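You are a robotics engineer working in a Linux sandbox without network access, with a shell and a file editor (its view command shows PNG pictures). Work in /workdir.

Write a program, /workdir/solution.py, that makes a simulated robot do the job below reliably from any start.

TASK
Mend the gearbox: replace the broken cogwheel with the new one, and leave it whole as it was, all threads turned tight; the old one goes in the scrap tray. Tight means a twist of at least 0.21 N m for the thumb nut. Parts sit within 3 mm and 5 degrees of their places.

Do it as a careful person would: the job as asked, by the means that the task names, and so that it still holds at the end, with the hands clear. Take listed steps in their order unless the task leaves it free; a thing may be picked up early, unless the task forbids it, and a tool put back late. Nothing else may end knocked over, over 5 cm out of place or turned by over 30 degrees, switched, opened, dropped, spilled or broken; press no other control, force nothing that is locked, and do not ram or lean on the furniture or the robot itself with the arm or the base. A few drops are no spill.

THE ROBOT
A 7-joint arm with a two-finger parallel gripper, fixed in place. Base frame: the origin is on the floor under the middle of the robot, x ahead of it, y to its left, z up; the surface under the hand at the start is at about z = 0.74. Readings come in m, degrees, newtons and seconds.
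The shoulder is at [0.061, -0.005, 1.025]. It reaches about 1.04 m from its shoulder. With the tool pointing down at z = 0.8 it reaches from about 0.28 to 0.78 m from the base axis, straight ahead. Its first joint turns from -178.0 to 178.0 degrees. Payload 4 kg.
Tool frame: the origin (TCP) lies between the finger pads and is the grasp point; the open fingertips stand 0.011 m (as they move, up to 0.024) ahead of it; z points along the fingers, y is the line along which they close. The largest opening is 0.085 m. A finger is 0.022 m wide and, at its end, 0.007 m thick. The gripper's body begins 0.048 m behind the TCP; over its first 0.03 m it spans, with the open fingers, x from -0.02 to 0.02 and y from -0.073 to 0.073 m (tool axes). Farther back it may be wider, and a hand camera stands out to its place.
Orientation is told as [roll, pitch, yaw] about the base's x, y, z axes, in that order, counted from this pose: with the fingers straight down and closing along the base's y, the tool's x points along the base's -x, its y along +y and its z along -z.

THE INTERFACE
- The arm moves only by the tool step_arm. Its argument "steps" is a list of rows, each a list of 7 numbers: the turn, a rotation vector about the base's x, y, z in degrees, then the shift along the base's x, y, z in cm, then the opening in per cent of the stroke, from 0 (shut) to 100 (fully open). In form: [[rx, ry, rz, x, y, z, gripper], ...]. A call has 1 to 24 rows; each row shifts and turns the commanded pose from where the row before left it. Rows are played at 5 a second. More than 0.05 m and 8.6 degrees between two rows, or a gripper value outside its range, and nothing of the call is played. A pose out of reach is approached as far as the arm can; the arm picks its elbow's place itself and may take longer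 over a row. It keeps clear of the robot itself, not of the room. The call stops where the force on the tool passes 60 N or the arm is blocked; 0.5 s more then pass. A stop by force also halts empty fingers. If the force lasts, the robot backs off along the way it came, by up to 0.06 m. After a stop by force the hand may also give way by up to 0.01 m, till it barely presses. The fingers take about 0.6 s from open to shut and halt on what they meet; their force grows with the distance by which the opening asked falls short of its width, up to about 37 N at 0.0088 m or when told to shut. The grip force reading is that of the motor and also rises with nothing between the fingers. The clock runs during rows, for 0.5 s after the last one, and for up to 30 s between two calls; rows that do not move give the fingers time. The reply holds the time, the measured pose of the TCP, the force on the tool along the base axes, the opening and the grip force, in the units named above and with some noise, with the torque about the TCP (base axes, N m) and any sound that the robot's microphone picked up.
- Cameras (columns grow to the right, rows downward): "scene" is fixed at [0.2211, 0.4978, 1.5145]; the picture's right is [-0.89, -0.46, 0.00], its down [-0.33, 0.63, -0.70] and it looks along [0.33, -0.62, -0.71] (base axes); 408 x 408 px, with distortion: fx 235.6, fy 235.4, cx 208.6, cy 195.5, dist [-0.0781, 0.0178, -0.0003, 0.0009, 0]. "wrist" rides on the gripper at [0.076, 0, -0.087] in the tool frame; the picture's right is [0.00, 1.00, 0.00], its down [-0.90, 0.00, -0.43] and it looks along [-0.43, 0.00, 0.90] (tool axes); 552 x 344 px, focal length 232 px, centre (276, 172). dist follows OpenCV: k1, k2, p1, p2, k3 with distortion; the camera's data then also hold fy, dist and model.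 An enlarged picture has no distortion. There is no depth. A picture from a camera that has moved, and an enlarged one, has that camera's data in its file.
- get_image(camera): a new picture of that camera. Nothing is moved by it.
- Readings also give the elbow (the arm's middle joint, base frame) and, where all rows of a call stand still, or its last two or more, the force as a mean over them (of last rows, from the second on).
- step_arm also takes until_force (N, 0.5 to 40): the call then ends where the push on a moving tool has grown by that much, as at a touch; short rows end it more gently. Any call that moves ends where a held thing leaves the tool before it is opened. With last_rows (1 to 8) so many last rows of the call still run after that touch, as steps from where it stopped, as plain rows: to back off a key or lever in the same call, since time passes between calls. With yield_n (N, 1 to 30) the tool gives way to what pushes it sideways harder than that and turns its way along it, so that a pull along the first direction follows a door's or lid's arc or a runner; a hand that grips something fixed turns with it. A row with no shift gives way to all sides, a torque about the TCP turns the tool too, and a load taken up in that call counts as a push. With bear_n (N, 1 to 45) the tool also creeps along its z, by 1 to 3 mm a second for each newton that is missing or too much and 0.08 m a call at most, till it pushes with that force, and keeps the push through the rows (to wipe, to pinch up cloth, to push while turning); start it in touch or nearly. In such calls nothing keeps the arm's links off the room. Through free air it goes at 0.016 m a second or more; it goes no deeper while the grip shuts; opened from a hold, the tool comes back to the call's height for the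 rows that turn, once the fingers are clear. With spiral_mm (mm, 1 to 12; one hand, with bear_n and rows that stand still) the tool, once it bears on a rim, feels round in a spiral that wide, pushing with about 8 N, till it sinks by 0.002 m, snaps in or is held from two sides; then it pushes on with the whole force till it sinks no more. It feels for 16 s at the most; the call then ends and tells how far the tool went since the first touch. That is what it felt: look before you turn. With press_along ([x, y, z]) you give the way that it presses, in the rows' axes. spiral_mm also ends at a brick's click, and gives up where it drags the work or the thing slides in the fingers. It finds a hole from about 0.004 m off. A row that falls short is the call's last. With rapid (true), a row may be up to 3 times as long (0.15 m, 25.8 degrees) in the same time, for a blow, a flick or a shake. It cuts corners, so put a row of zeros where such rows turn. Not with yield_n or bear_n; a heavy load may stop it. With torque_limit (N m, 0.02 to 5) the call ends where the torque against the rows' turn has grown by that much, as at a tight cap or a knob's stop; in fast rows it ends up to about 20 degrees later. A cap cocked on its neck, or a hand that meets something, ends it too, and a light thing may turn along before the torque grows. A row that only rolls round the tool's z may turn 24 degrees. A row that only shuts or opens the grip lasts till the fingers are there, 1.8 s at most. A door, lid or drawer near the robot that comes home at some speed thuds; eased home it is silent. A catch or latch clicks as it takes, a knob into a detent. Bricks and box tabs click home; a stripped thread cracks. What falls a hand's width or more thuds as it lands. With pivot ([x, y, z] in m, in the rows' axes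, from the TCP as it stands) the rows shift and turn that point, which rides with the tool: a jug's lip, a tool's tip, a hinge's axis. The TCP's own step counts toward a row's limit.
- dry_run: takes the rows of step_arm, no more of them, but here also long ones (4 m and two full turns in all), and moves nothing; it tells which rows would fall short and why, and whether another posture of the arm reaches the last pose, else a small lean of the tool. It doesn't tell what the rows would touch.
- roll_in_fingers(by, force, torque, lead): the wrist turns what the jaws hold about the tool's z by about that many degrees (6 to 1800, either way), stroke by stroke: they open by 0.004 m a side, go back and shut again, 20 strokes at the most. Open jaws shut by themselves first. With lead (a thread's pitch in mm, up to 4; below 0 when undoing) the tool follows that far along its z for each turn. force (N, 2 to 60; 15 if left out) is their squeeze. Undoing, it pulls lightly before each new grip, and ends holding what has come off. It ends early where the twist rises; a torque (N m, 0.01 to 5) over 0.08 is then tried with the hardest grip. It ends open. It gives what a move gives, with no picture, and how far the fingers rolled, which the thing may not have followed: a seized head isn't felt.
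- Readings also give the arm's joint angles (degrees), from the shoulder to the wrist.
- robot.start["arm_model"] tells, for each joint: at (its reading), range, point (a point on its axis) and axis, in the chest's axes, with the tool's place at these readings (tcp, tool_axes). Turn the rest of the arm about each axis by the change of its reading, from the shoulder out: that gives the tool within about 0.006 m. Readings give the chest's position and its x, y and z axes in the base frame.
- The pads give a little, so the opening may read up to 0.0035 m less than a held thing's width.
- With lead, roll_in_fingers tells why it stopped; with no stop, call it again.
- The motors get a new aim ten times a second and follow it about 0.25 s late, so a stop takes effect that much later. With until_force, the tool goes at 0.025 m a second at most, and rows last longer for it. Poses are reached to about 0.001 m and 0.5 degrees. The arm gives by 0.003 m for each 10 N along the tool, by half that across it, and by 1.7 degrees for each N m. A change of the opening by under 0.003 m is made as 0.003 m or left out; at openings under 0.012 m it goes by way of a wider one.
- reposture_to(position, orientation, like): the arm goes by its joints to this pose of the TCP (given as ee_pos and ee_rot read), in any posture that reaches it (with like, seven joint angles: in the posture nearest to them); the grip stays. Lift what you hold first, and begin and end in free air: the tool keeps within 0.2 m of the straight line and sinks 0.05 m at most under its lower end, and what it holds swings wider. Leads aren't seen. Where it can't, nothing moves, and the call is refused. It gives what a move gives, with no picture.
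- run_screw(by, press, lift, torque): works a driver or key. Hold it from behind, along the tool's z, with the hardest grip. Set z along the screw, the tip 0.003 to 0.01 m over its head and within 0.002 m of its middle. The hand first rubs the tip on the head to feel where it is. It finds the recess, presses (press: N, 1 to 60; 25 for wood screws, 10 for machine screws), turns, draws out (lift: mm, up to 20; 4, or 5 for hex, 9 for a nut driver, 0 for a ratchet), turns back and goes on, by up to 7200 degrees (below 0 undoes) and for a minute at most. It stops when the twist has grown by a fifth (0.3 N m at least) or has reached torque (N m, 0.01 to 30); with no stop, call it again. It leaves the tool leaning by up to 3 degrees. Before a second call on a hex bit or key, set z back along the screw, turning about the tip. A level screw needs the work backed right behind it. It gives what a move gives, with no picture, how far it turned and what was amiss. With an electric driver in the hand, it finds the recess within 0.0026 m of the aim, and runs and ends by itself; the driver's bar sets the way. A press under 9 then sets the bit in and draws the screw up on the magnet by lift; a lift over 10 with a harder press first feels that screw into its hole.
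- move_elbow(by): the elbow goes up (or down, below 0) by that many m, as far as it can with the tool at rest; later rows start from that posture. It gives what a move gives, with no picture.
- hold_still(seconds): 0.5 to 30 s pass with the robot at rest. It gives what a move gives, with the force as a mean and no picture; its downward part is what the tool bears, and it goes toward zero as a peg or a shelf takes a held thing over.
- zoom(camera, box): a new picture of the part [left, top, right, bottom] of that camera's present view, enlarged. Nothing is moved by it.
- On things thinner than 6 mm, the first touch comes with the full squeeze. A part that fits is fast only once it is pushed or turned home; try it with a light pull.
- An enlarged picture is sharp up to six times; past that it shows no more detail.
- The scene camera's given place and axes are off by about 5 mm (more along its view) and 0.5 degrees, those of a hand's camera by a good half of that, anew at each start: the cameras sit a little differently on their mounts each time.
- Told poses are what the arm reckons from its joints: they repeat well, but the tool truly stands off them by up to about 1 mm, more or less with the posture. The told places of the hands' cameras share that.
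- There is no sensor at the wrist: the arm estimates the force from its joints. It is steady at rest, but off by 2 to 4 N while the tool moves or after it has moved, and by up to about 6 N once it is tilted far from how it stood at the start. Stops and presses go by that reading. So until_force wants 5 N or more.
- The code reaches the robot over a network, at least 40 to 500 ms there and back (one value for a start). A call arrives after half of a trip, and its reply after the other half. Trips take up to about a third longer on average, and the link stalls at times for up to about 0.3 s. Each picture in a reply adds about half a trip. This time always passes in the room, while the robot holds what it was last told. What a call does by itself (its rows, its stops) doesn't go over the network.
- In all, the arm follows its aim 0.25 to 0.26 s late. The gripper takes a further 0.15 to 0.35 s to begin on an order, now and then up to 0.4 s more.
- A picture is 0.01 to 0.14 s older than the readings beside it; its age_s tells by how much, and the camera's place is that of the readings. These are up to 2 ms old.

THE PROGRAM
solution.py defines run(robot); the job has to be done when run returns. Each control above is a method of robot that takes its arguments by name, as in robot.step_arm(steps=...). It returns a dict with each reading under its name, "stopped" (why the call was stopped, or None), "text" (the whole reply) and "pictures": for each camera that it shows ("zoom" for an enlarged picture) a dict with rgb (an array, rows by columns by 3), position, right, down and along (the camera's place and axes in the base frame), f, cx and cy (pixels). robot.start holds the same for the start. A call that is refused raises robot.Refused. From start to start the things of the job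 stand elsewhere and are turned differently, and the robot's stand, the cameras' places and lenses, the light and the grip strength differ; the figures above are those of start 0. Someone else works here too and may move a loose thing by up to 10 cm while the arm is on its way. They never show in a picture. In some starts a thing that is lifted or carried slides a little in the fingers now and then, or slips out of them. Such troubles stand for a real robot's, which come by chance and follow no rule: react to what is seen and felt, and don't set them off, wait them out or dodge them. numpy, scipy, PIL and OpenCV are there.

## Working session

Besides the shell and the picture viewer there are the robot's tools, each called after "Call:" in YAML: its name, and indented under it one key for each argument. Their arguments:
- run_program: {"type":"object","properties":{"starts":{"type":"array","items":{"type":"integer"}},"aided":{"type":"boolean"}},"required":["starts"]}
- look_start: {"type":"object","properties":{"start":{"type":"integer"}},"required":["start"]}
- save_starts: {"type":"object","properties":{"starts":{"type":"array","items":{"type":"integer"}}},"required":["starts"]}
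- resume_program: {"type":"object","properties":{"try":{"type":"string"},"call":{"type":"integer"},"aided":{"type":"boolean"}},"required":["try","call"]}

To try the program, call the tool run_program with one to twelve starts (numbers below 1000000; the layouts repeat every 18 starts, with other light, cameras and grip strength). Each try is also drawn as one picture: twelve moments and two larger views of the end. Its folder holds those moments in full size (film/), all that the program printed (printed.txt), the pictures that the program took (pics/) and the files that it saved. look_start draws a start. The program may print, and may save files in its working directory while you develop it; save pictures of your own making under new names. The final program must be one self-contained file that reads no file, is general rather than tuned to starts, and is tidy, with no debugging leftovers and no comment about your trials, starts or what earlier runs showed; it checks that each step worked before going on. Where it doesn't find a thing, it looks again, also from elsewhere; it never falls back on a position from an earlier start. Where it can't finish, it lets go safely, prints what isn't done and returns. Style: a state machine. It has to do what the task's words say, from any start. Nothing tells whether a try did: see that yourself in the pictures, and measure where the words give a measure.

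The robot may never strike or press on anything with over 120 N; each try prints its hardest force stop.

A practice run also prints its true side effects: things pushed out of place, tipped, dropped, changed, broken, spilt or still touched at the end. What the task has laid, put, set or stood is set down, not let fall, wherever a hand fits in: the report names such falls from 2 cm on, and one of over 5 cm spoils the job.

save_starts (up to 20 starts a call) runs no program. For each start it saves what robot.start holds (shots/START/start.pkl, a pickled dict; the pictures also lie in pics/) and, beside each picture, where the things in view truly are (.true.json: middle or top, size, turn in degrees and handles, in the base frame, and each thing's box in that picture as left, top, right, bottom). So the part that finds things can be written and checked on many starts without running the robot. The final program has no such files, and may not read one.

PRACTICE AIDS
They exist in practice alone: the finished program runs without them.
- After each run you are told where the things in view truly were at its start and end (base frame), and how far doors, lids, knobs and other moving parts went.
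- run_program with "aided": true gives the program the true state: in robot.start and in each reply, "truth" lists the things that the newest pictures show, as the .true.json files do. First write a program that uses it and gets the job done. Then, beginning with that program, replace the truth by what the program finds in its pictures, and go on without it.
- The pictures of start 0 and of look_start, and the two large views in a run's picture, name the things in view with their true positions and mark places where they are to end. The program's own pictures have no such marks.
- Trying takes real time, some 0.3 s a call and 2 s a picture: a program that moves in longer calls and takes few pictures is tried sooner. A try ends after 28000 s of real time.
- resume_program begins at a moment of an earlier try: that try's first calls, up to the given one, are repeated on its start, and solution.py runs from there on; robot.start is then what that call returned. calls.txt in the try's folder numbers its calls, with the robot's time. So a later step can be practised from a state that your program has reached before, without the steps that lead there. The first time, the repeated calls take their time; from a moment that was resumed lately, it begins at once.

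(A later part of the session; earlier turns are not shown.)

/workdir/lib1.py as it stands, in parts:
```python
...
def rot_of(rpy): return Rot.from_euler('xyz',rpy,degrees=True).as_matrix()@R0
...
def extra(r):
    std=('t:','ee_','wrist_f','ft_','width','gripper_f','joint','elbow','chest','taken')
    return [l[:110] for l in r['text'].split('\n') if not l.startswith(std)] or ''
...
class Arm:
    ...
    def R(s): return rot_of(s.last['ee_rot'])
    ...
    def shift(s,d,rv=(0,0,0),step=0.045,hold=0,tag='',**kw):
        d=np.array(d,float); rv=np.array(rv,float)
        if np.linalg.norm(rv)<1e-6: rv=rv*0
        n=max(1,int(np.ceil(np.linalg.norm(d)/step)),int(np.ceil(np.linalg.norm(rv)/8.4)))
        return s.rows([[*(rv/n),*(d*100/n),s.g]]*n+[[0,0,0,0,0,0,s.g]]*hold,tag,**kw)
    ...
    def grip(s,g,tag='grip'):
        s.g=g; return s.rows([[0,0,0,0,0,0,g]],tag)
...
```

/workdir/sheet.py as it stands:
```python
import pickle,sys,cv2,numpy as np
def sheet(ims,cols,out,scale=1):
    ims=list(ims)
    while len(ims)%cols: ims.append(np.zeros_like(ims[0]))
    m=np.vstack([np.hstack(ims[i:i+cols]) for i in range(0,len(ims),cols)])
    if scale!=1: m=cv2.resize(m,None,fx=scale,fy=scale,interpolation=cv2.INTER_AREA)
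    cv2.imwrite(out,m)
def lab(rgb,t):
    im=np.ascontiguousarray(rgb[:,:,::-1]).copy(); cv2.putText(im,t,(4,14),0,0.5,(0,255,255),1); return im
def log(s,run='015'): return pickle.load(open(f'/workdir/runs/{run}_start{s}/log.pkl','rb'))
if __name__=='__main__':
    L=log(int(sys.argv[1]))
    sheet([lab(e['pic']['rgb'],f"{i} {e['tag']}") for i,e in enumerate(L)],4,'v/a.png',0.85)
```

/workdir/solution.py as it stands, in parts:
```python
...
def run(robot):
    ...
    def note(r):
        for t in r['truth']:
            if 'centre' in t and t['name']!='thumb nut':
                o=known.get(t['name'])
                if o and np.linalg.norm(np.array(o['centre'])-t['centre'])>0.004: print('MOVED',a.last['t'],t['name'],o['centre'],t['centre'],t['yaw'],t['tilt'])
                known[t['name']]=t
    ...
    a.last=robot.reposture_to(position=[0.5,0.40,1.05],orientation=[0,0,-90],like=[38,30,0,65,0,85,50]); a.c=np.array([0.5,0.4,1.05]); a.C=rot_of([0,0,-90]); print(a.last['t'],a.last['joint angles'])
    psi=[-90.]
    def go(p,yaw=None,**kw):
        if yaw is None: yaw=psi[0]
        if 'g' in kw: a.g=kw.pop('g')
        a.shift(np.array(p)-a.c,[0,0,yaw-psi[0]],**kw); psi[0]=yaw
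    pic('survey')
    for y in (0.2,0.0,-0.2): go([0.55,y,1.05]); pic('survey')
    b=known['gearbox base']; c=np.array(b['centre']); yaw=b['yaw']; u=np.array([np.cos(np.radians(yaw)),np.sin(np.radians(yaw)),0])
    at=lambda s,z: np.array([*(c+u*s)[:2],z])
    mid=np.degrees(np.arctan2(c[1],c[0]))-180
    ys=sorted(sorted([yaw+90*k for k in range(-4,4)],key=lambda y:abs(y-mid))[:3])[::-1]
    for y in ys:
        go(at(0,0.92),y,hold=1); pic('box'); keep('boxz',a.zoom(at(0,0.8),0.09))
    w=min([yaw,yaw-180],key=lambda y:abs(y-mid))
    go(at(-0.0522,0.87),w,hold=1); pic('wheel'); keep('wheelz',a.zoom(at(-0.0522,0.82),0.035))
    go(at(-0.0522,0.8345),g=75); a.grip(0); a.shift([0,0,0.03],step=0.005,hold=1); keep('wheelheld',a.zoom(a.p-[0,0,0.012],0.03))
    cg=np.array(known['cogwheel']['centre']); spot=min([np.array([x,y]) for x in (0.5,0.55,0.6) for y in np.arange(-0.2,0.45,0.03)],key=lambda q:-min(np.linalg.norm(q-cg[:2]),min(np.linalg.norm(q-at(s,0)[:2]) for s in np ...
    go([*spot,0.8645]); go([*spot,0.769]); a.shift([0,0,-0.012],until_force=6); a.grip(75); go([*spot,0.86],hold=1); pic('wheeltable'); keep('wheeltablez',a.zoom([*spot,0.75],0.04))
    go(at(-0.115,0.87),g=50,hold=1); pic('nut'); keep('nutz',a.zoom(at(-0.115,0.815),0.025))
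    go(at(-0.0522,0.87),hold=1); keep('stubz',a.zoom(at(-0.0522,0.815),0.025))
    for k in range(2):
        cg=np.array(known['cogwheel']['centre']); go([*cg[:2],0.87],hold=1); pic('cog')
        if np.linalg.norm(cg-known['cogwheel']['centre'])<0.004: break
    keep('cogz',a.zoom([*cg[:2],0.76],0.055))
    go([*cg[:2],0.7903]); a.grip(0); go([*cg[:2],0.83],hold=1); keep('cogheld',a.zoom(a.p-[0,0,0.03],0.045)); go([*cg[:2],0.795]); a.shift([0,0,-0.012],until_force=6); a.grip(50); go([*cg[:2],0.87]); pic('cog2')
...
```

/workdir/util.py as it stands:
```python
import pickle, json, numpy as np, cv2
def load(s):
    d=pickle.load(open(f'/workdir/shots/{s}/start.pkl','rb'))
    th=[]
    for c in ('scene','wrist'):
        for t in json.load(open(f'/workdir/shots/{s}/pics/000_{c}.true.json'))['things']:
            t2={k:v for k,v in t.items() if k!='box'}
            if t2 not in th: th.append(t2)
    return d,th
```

View /workdir/v/a.png

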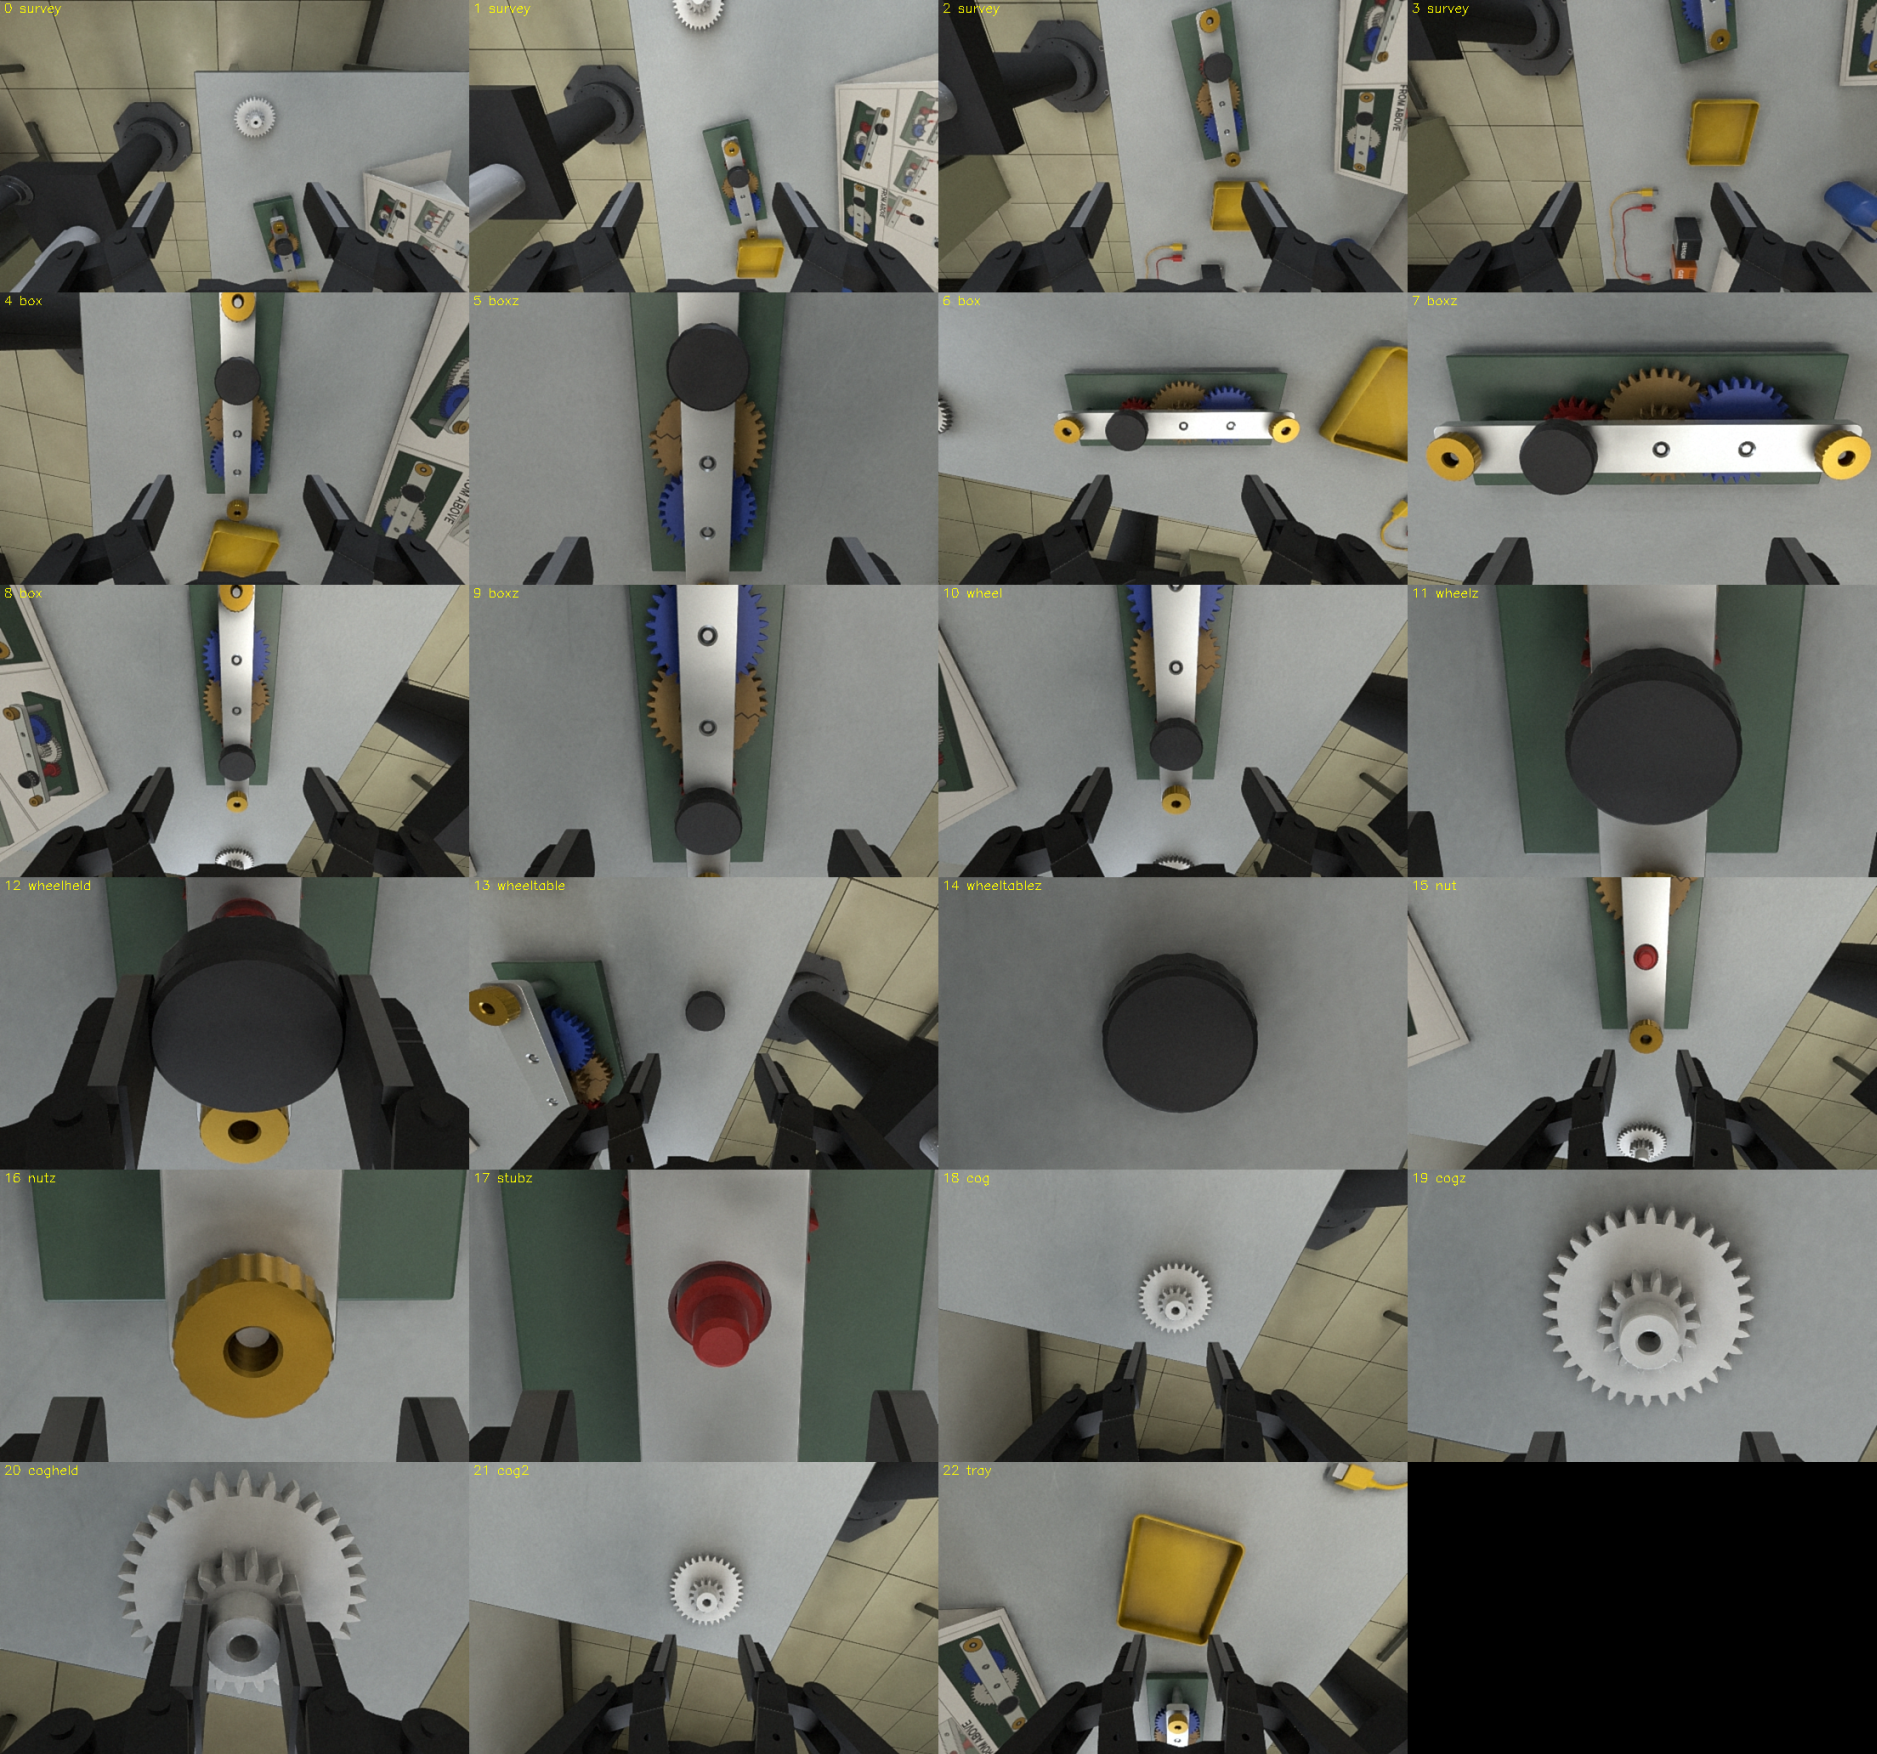

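```bash
cd /workdir && python3 -c "
from sheet import *
ims=[]
for s in (3,5,7,10,14,15,16):
    L=log(s)
    ims+=[lab(e['pic']['rgb'],f'{s} {i}') for i,e in enumerate(L[:4])]
sheet(ims,4,'v/a.png',0.8)
ims=[]
for s in (3,5,7,10,14,15,16):
    L=log(s)
    ims+=[lab(e['pic']['rgb'],f'{s} {i} '+e['tag']) for i,e in enumerate(L) if e['tag'] in ('nutz','cogz','wheeltablez') or i==6]
sheet(ims,4,'v/b.png',0.8)
"
```

```text
(no output)
```

View /workdir/v/a.png

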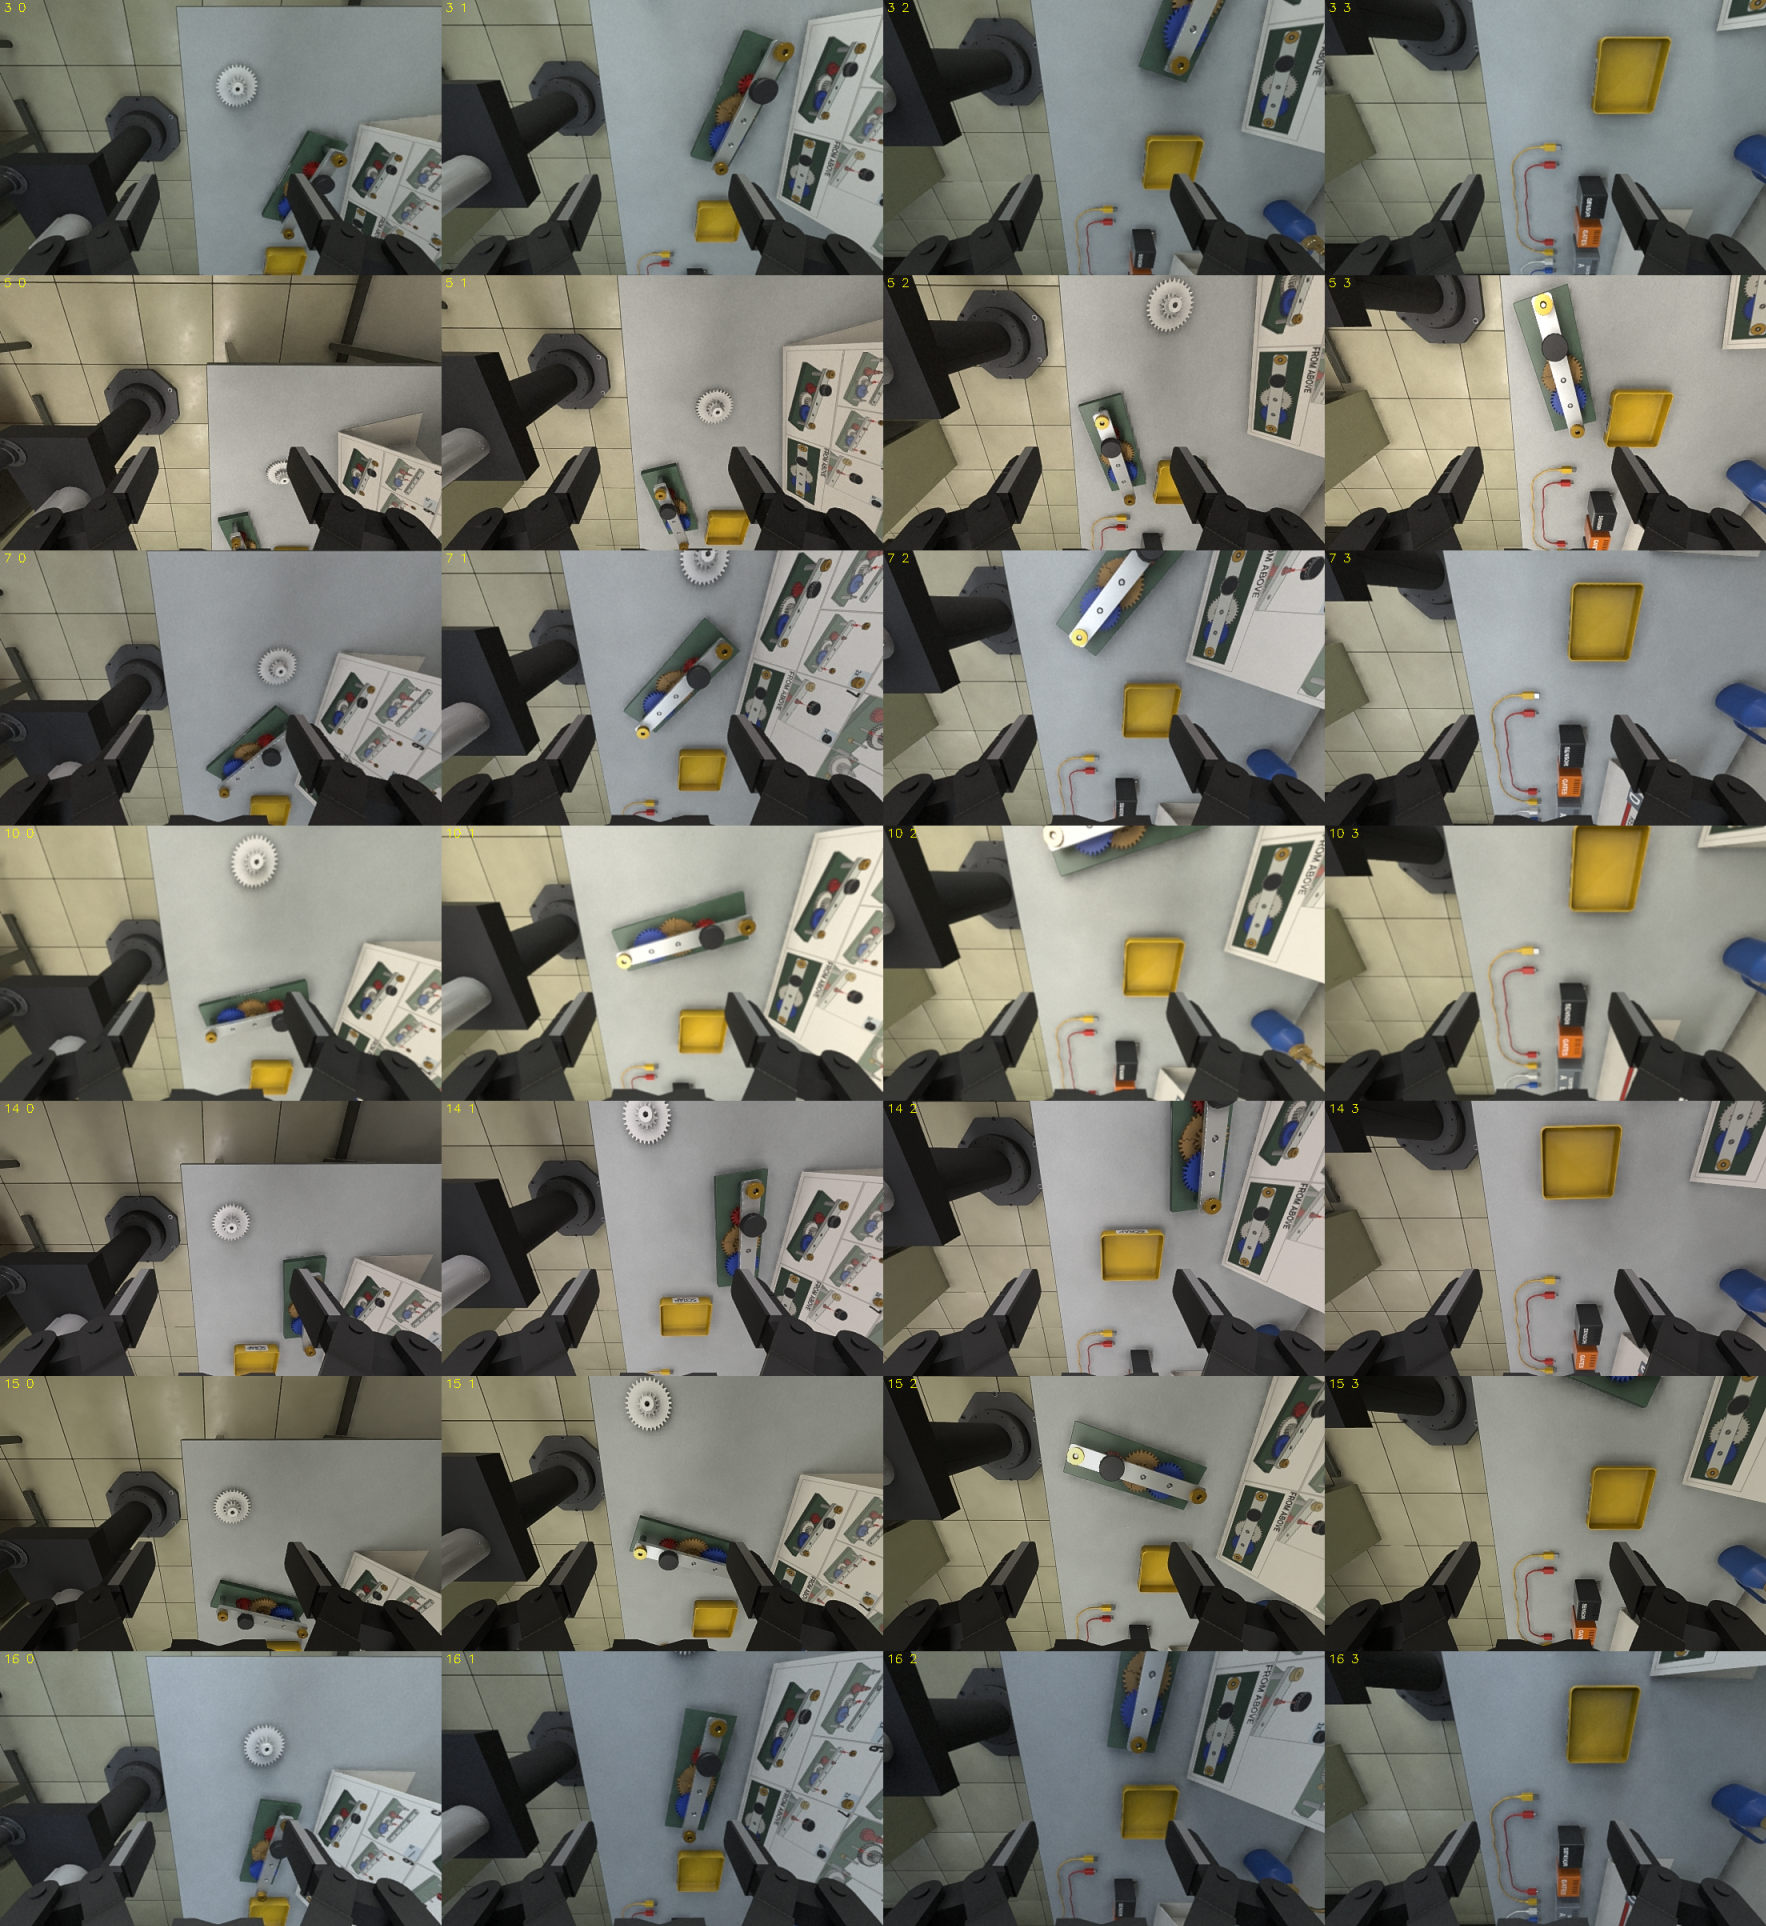

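View /workdir/v/b.png

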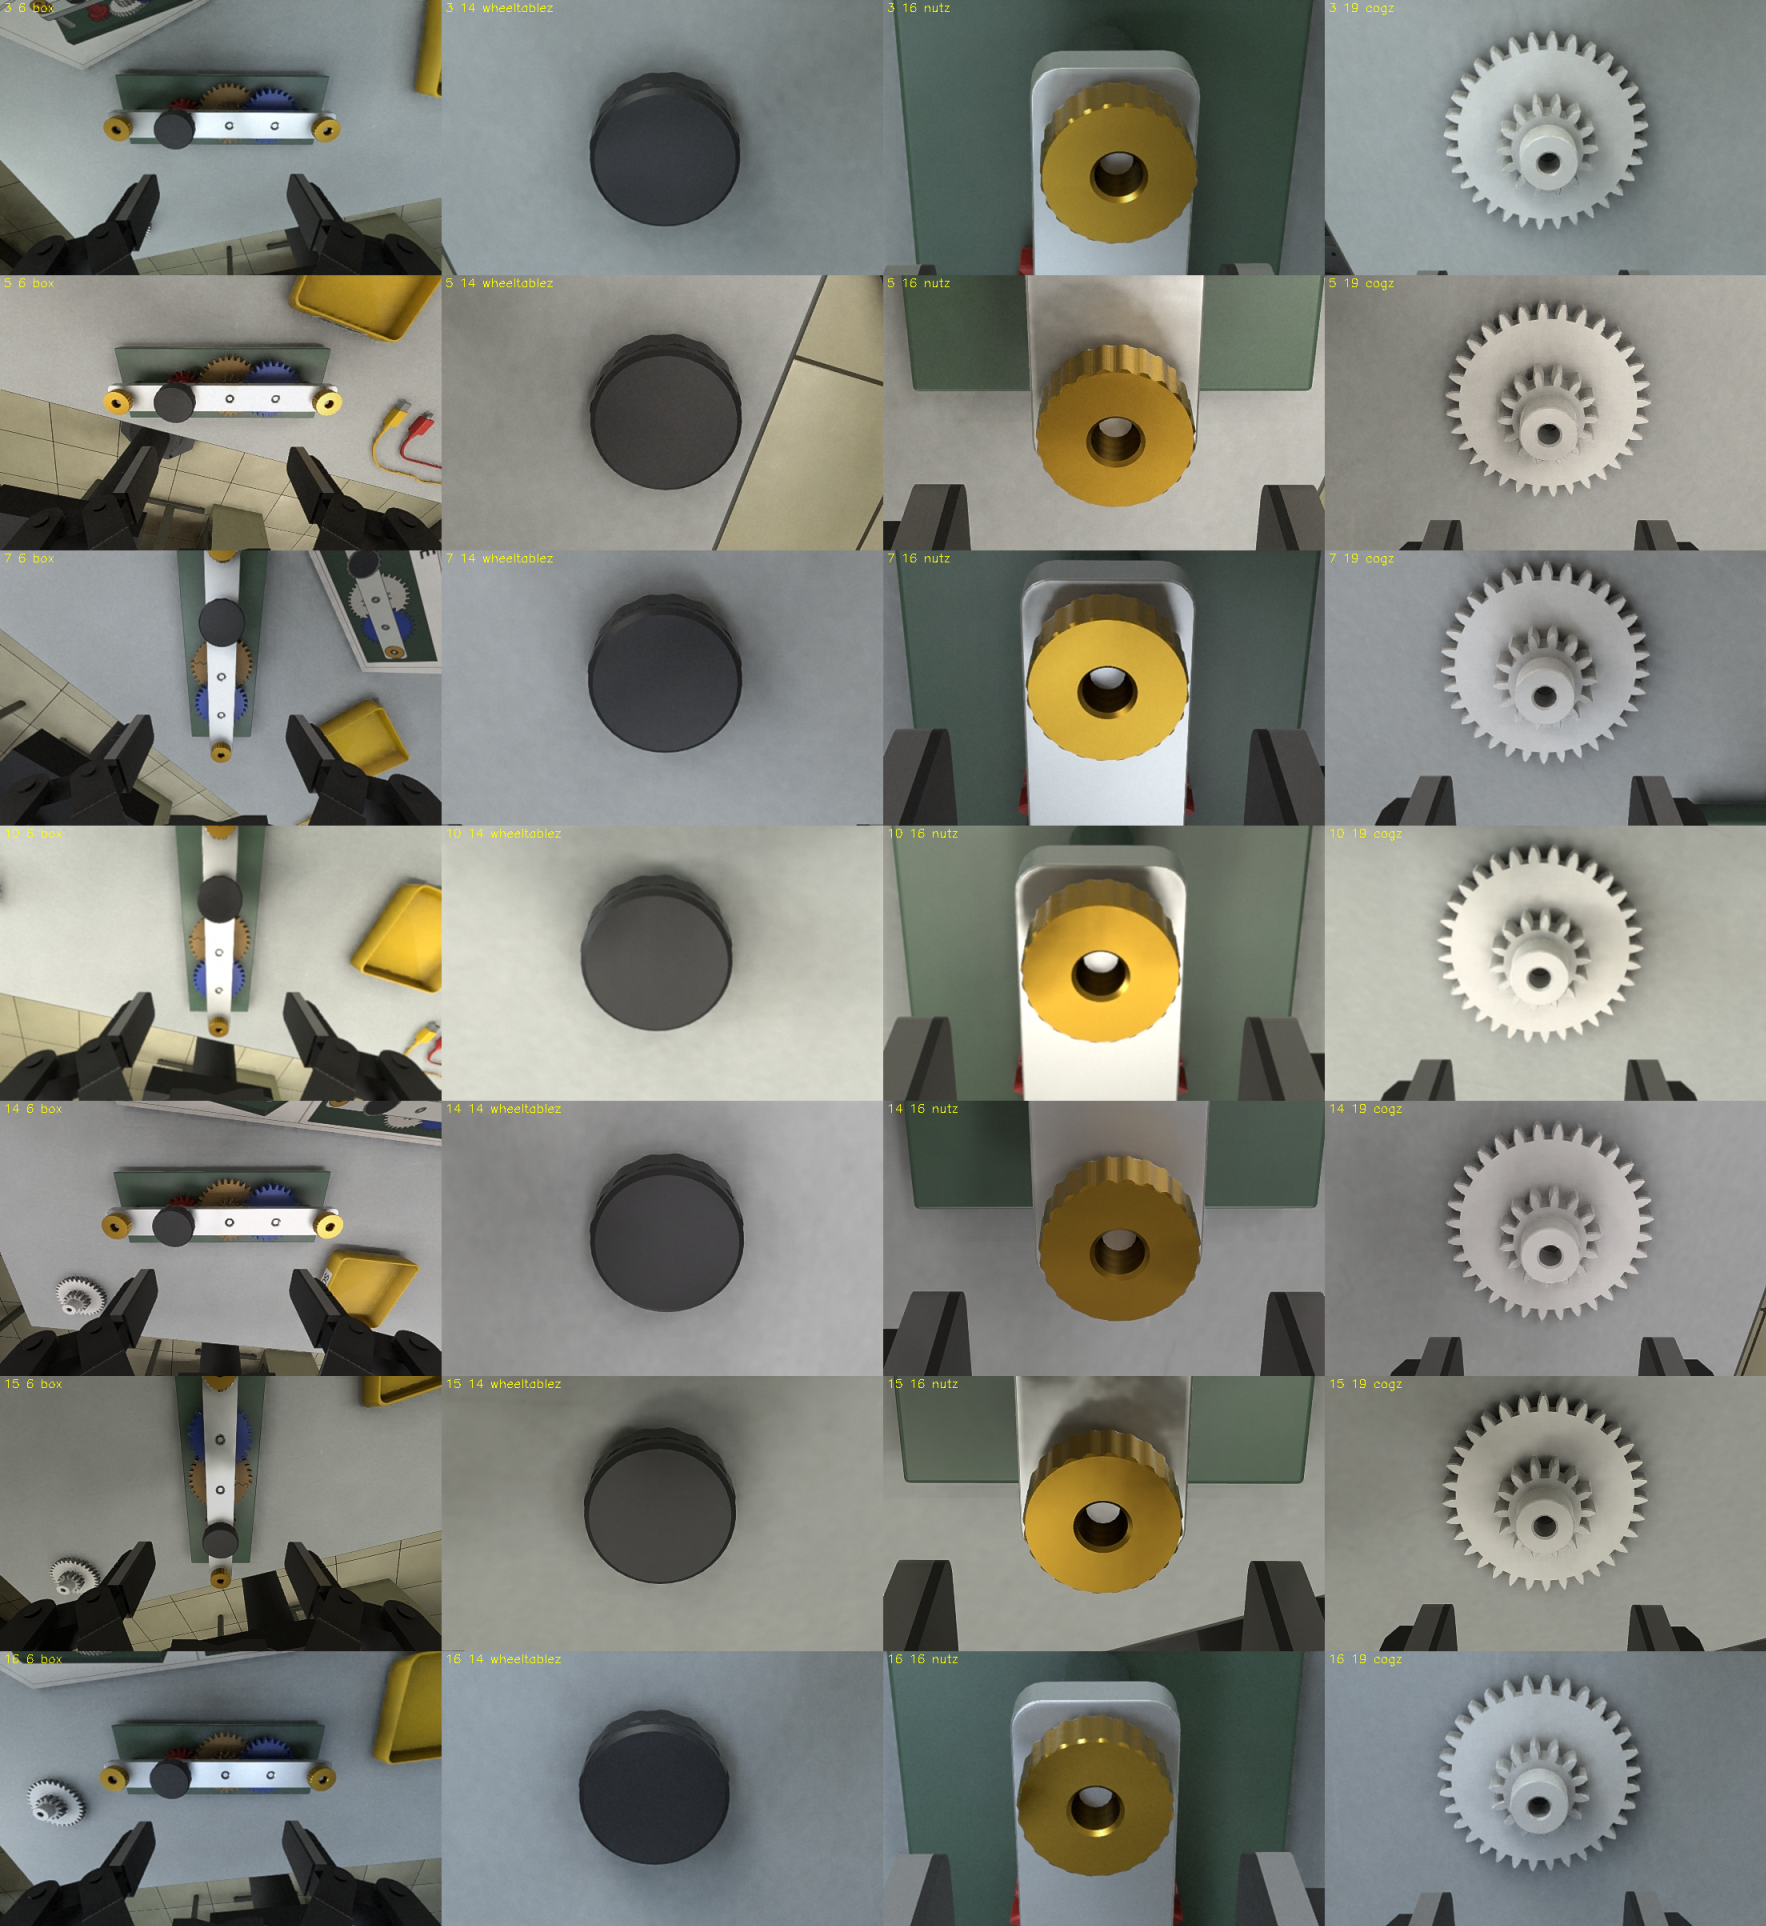

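```bash
cd /workdir && python3 - <<'E'
from util import *
for s in range(18):
    d,th=load(s)
    g=lambda n:[t for t in th if t['name']==n and 'centre' in t]
    b=g('gearbox base')[0]; l=g('leaflet')[0]; c=g('cogwheel'); tr=g('scrap tray')
    u=np.array([np.cos(np.radians(b['yaw'])),np.sin(np.radians(b['yaw']))]); lu=np.array([np.cos(np.radians(l['yaw'])),np.sin(np.radians(l['yaw']))]); lv=np.array([-lu[1],lu[0]])
    out=[]
    for k in (-.115,.115):
        p=np.array(b['centre'][:2])+k*u; q=p-l['centre'][:2]
        out.append((round(float(np.hypot(*p)),3),round(float(np.hypot(max(abs(q@lu)-.21,0),max(abs(q@lv)-.0965,0))),3)))
    q=np.array(c[0]['centre'][:2])-l['centre'][:2]
    print(s,b['centre'][:2],b['yaw'],'nuts r,dLeaf',out,'cog',c[0]['centre'][:2],round(float(np.hypot(*c[0]['centre'][:2])),3),round(float(np.hypot(max(abs(q@lu)-.21,0),max(abs(q@lv)-.0965,0))),3),'tray',tr[0]['centre'][:2] if tr else None,round(float(np.hypot(*tr[0]['centre'][:2])),3) if tr else None,'leaf',l['centre'][:2],l['yaw'])
E
cat lib1.py > exp1.py; cat >> exp1.py <<'E'
def run(robot):
    a=Arm(robot); known={}
    a.show=lambda tag='': (print(tag,a.last['t'],a.last['width'],extra(a.last)) if a.last['stopped'] and 'push' not in a.last['stopped'] or 'reach' in a.last['text'] or 'thud' in a.last['text'] else None)
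    held=[None,None]
    def note(r):
        for t in r['truth']:
            if 'centre' in t and t['name']!='thumb nut':
                o=known.get(t['name'])
                if t['name']==held[0]:
                    d=a.R.T@(np.array(t['centre'])-a.p)
                    if held[1] is not None and np.linalg.norm(d-held[1])>0.0018 or t['tilt']>1: print('SLID',a.last['t'],t['name'],np.round(d*1000,1),np.round((held[1] if held[1] is not None else d)*1000,1),t['tilt'],a.last['width'])
                    held[1]=d
                elif o and np.linalg.norm(np.array(o['centre'])-t['centre'])>0.004: print('MOVED',a.last['t'],t['name'],o['centre'],t['centre'],t['yaw'],t['tilt'])
                known[t['name']]=t
    pic=lambda: note(robot.get_image(camera='wrist'))
    note(robot.start)
    a.last=robot.reposture_to(position=[0.55,0.1,1.05],orientation=[0,0,-90],like=[10,30,0,65,0,85,80]); a.c=np.array([0.55,0.1,1.05]); a.C=rot_of([0,0,-90])
    def go(p,**kw):
        if 'g' in kw: a.g=kw.pop('g')
        a.shift(np.array(p)-a.c,**kw)
    pic()
    b=known['gearbox base']; c=np.array(b['centre']); yaw=b['yaw']; u=np.array([np.cos(np.radians(yaw)),np.sin(np.radians(yaw)),0])
    at=lambda s,z: np.array([*(c+u*s)[:2],z])
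    def take(name,z,g,up):
        for k in range(3):
            q=np.array(known[name]['centre']); go([*q[:2],0.88],g=g,hold=1); pic()
            if np.linalg.norm(q-known[name]['centre'])<0.004: break
        go([*q[:2],z]); a.grip(0); held[:]=[name,None]; pic(); a.shift([0,0,0.02],step=0.005); go([*q[:2],up],hold=1); pic(); return q
    def put(xy,z,g):
        go([*xy,a.c[2]],hold=1); pic(); go([*xy,z+0.012]); a.shift([0,0,-0.02],until_force=6); pic(); a.grip(g); held[0]=None; go([*xy,0.88])
    cg=np.array(known['cogwheel']['centre']); spot=min([np.array([x,y]) for x in (0.52,0.55,0.6) for y in np.arange(-0.2,0.45,0.03)],key=lambda q:-min(np.linalg.norm(q-cg[:2]),min(np.linalg.norm(q-at(s,0)[:2]) for s in np.linspace(-.13,.13,9))-0.02,np.linalg.norm(q-known['scrap tray']['centre'][:2])-0.05,0.13)+0.05*abs(q[1]-0.1))
    take('hand wheel',0.8345,75,0.88); put(spot,0.7645,75)
    for k in range(2):
        q=take('cogwheel',0.7903,50,0.89); go(at(0,0.89),hold=1); pic(); put(q[:2],0.7903,50)
        q=take('hand wheel',0.7645,75,0.88); go(at(0,0.88),hold=1); pic(); put(q[:2],0.7645,75)
    print('end',a.last['t'])
E
cp exp1.py solution.py
```

```text
Traceback (most recent call last):
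  File "<stdin>", line 5, in <module>
IndexError: list index out of range
```

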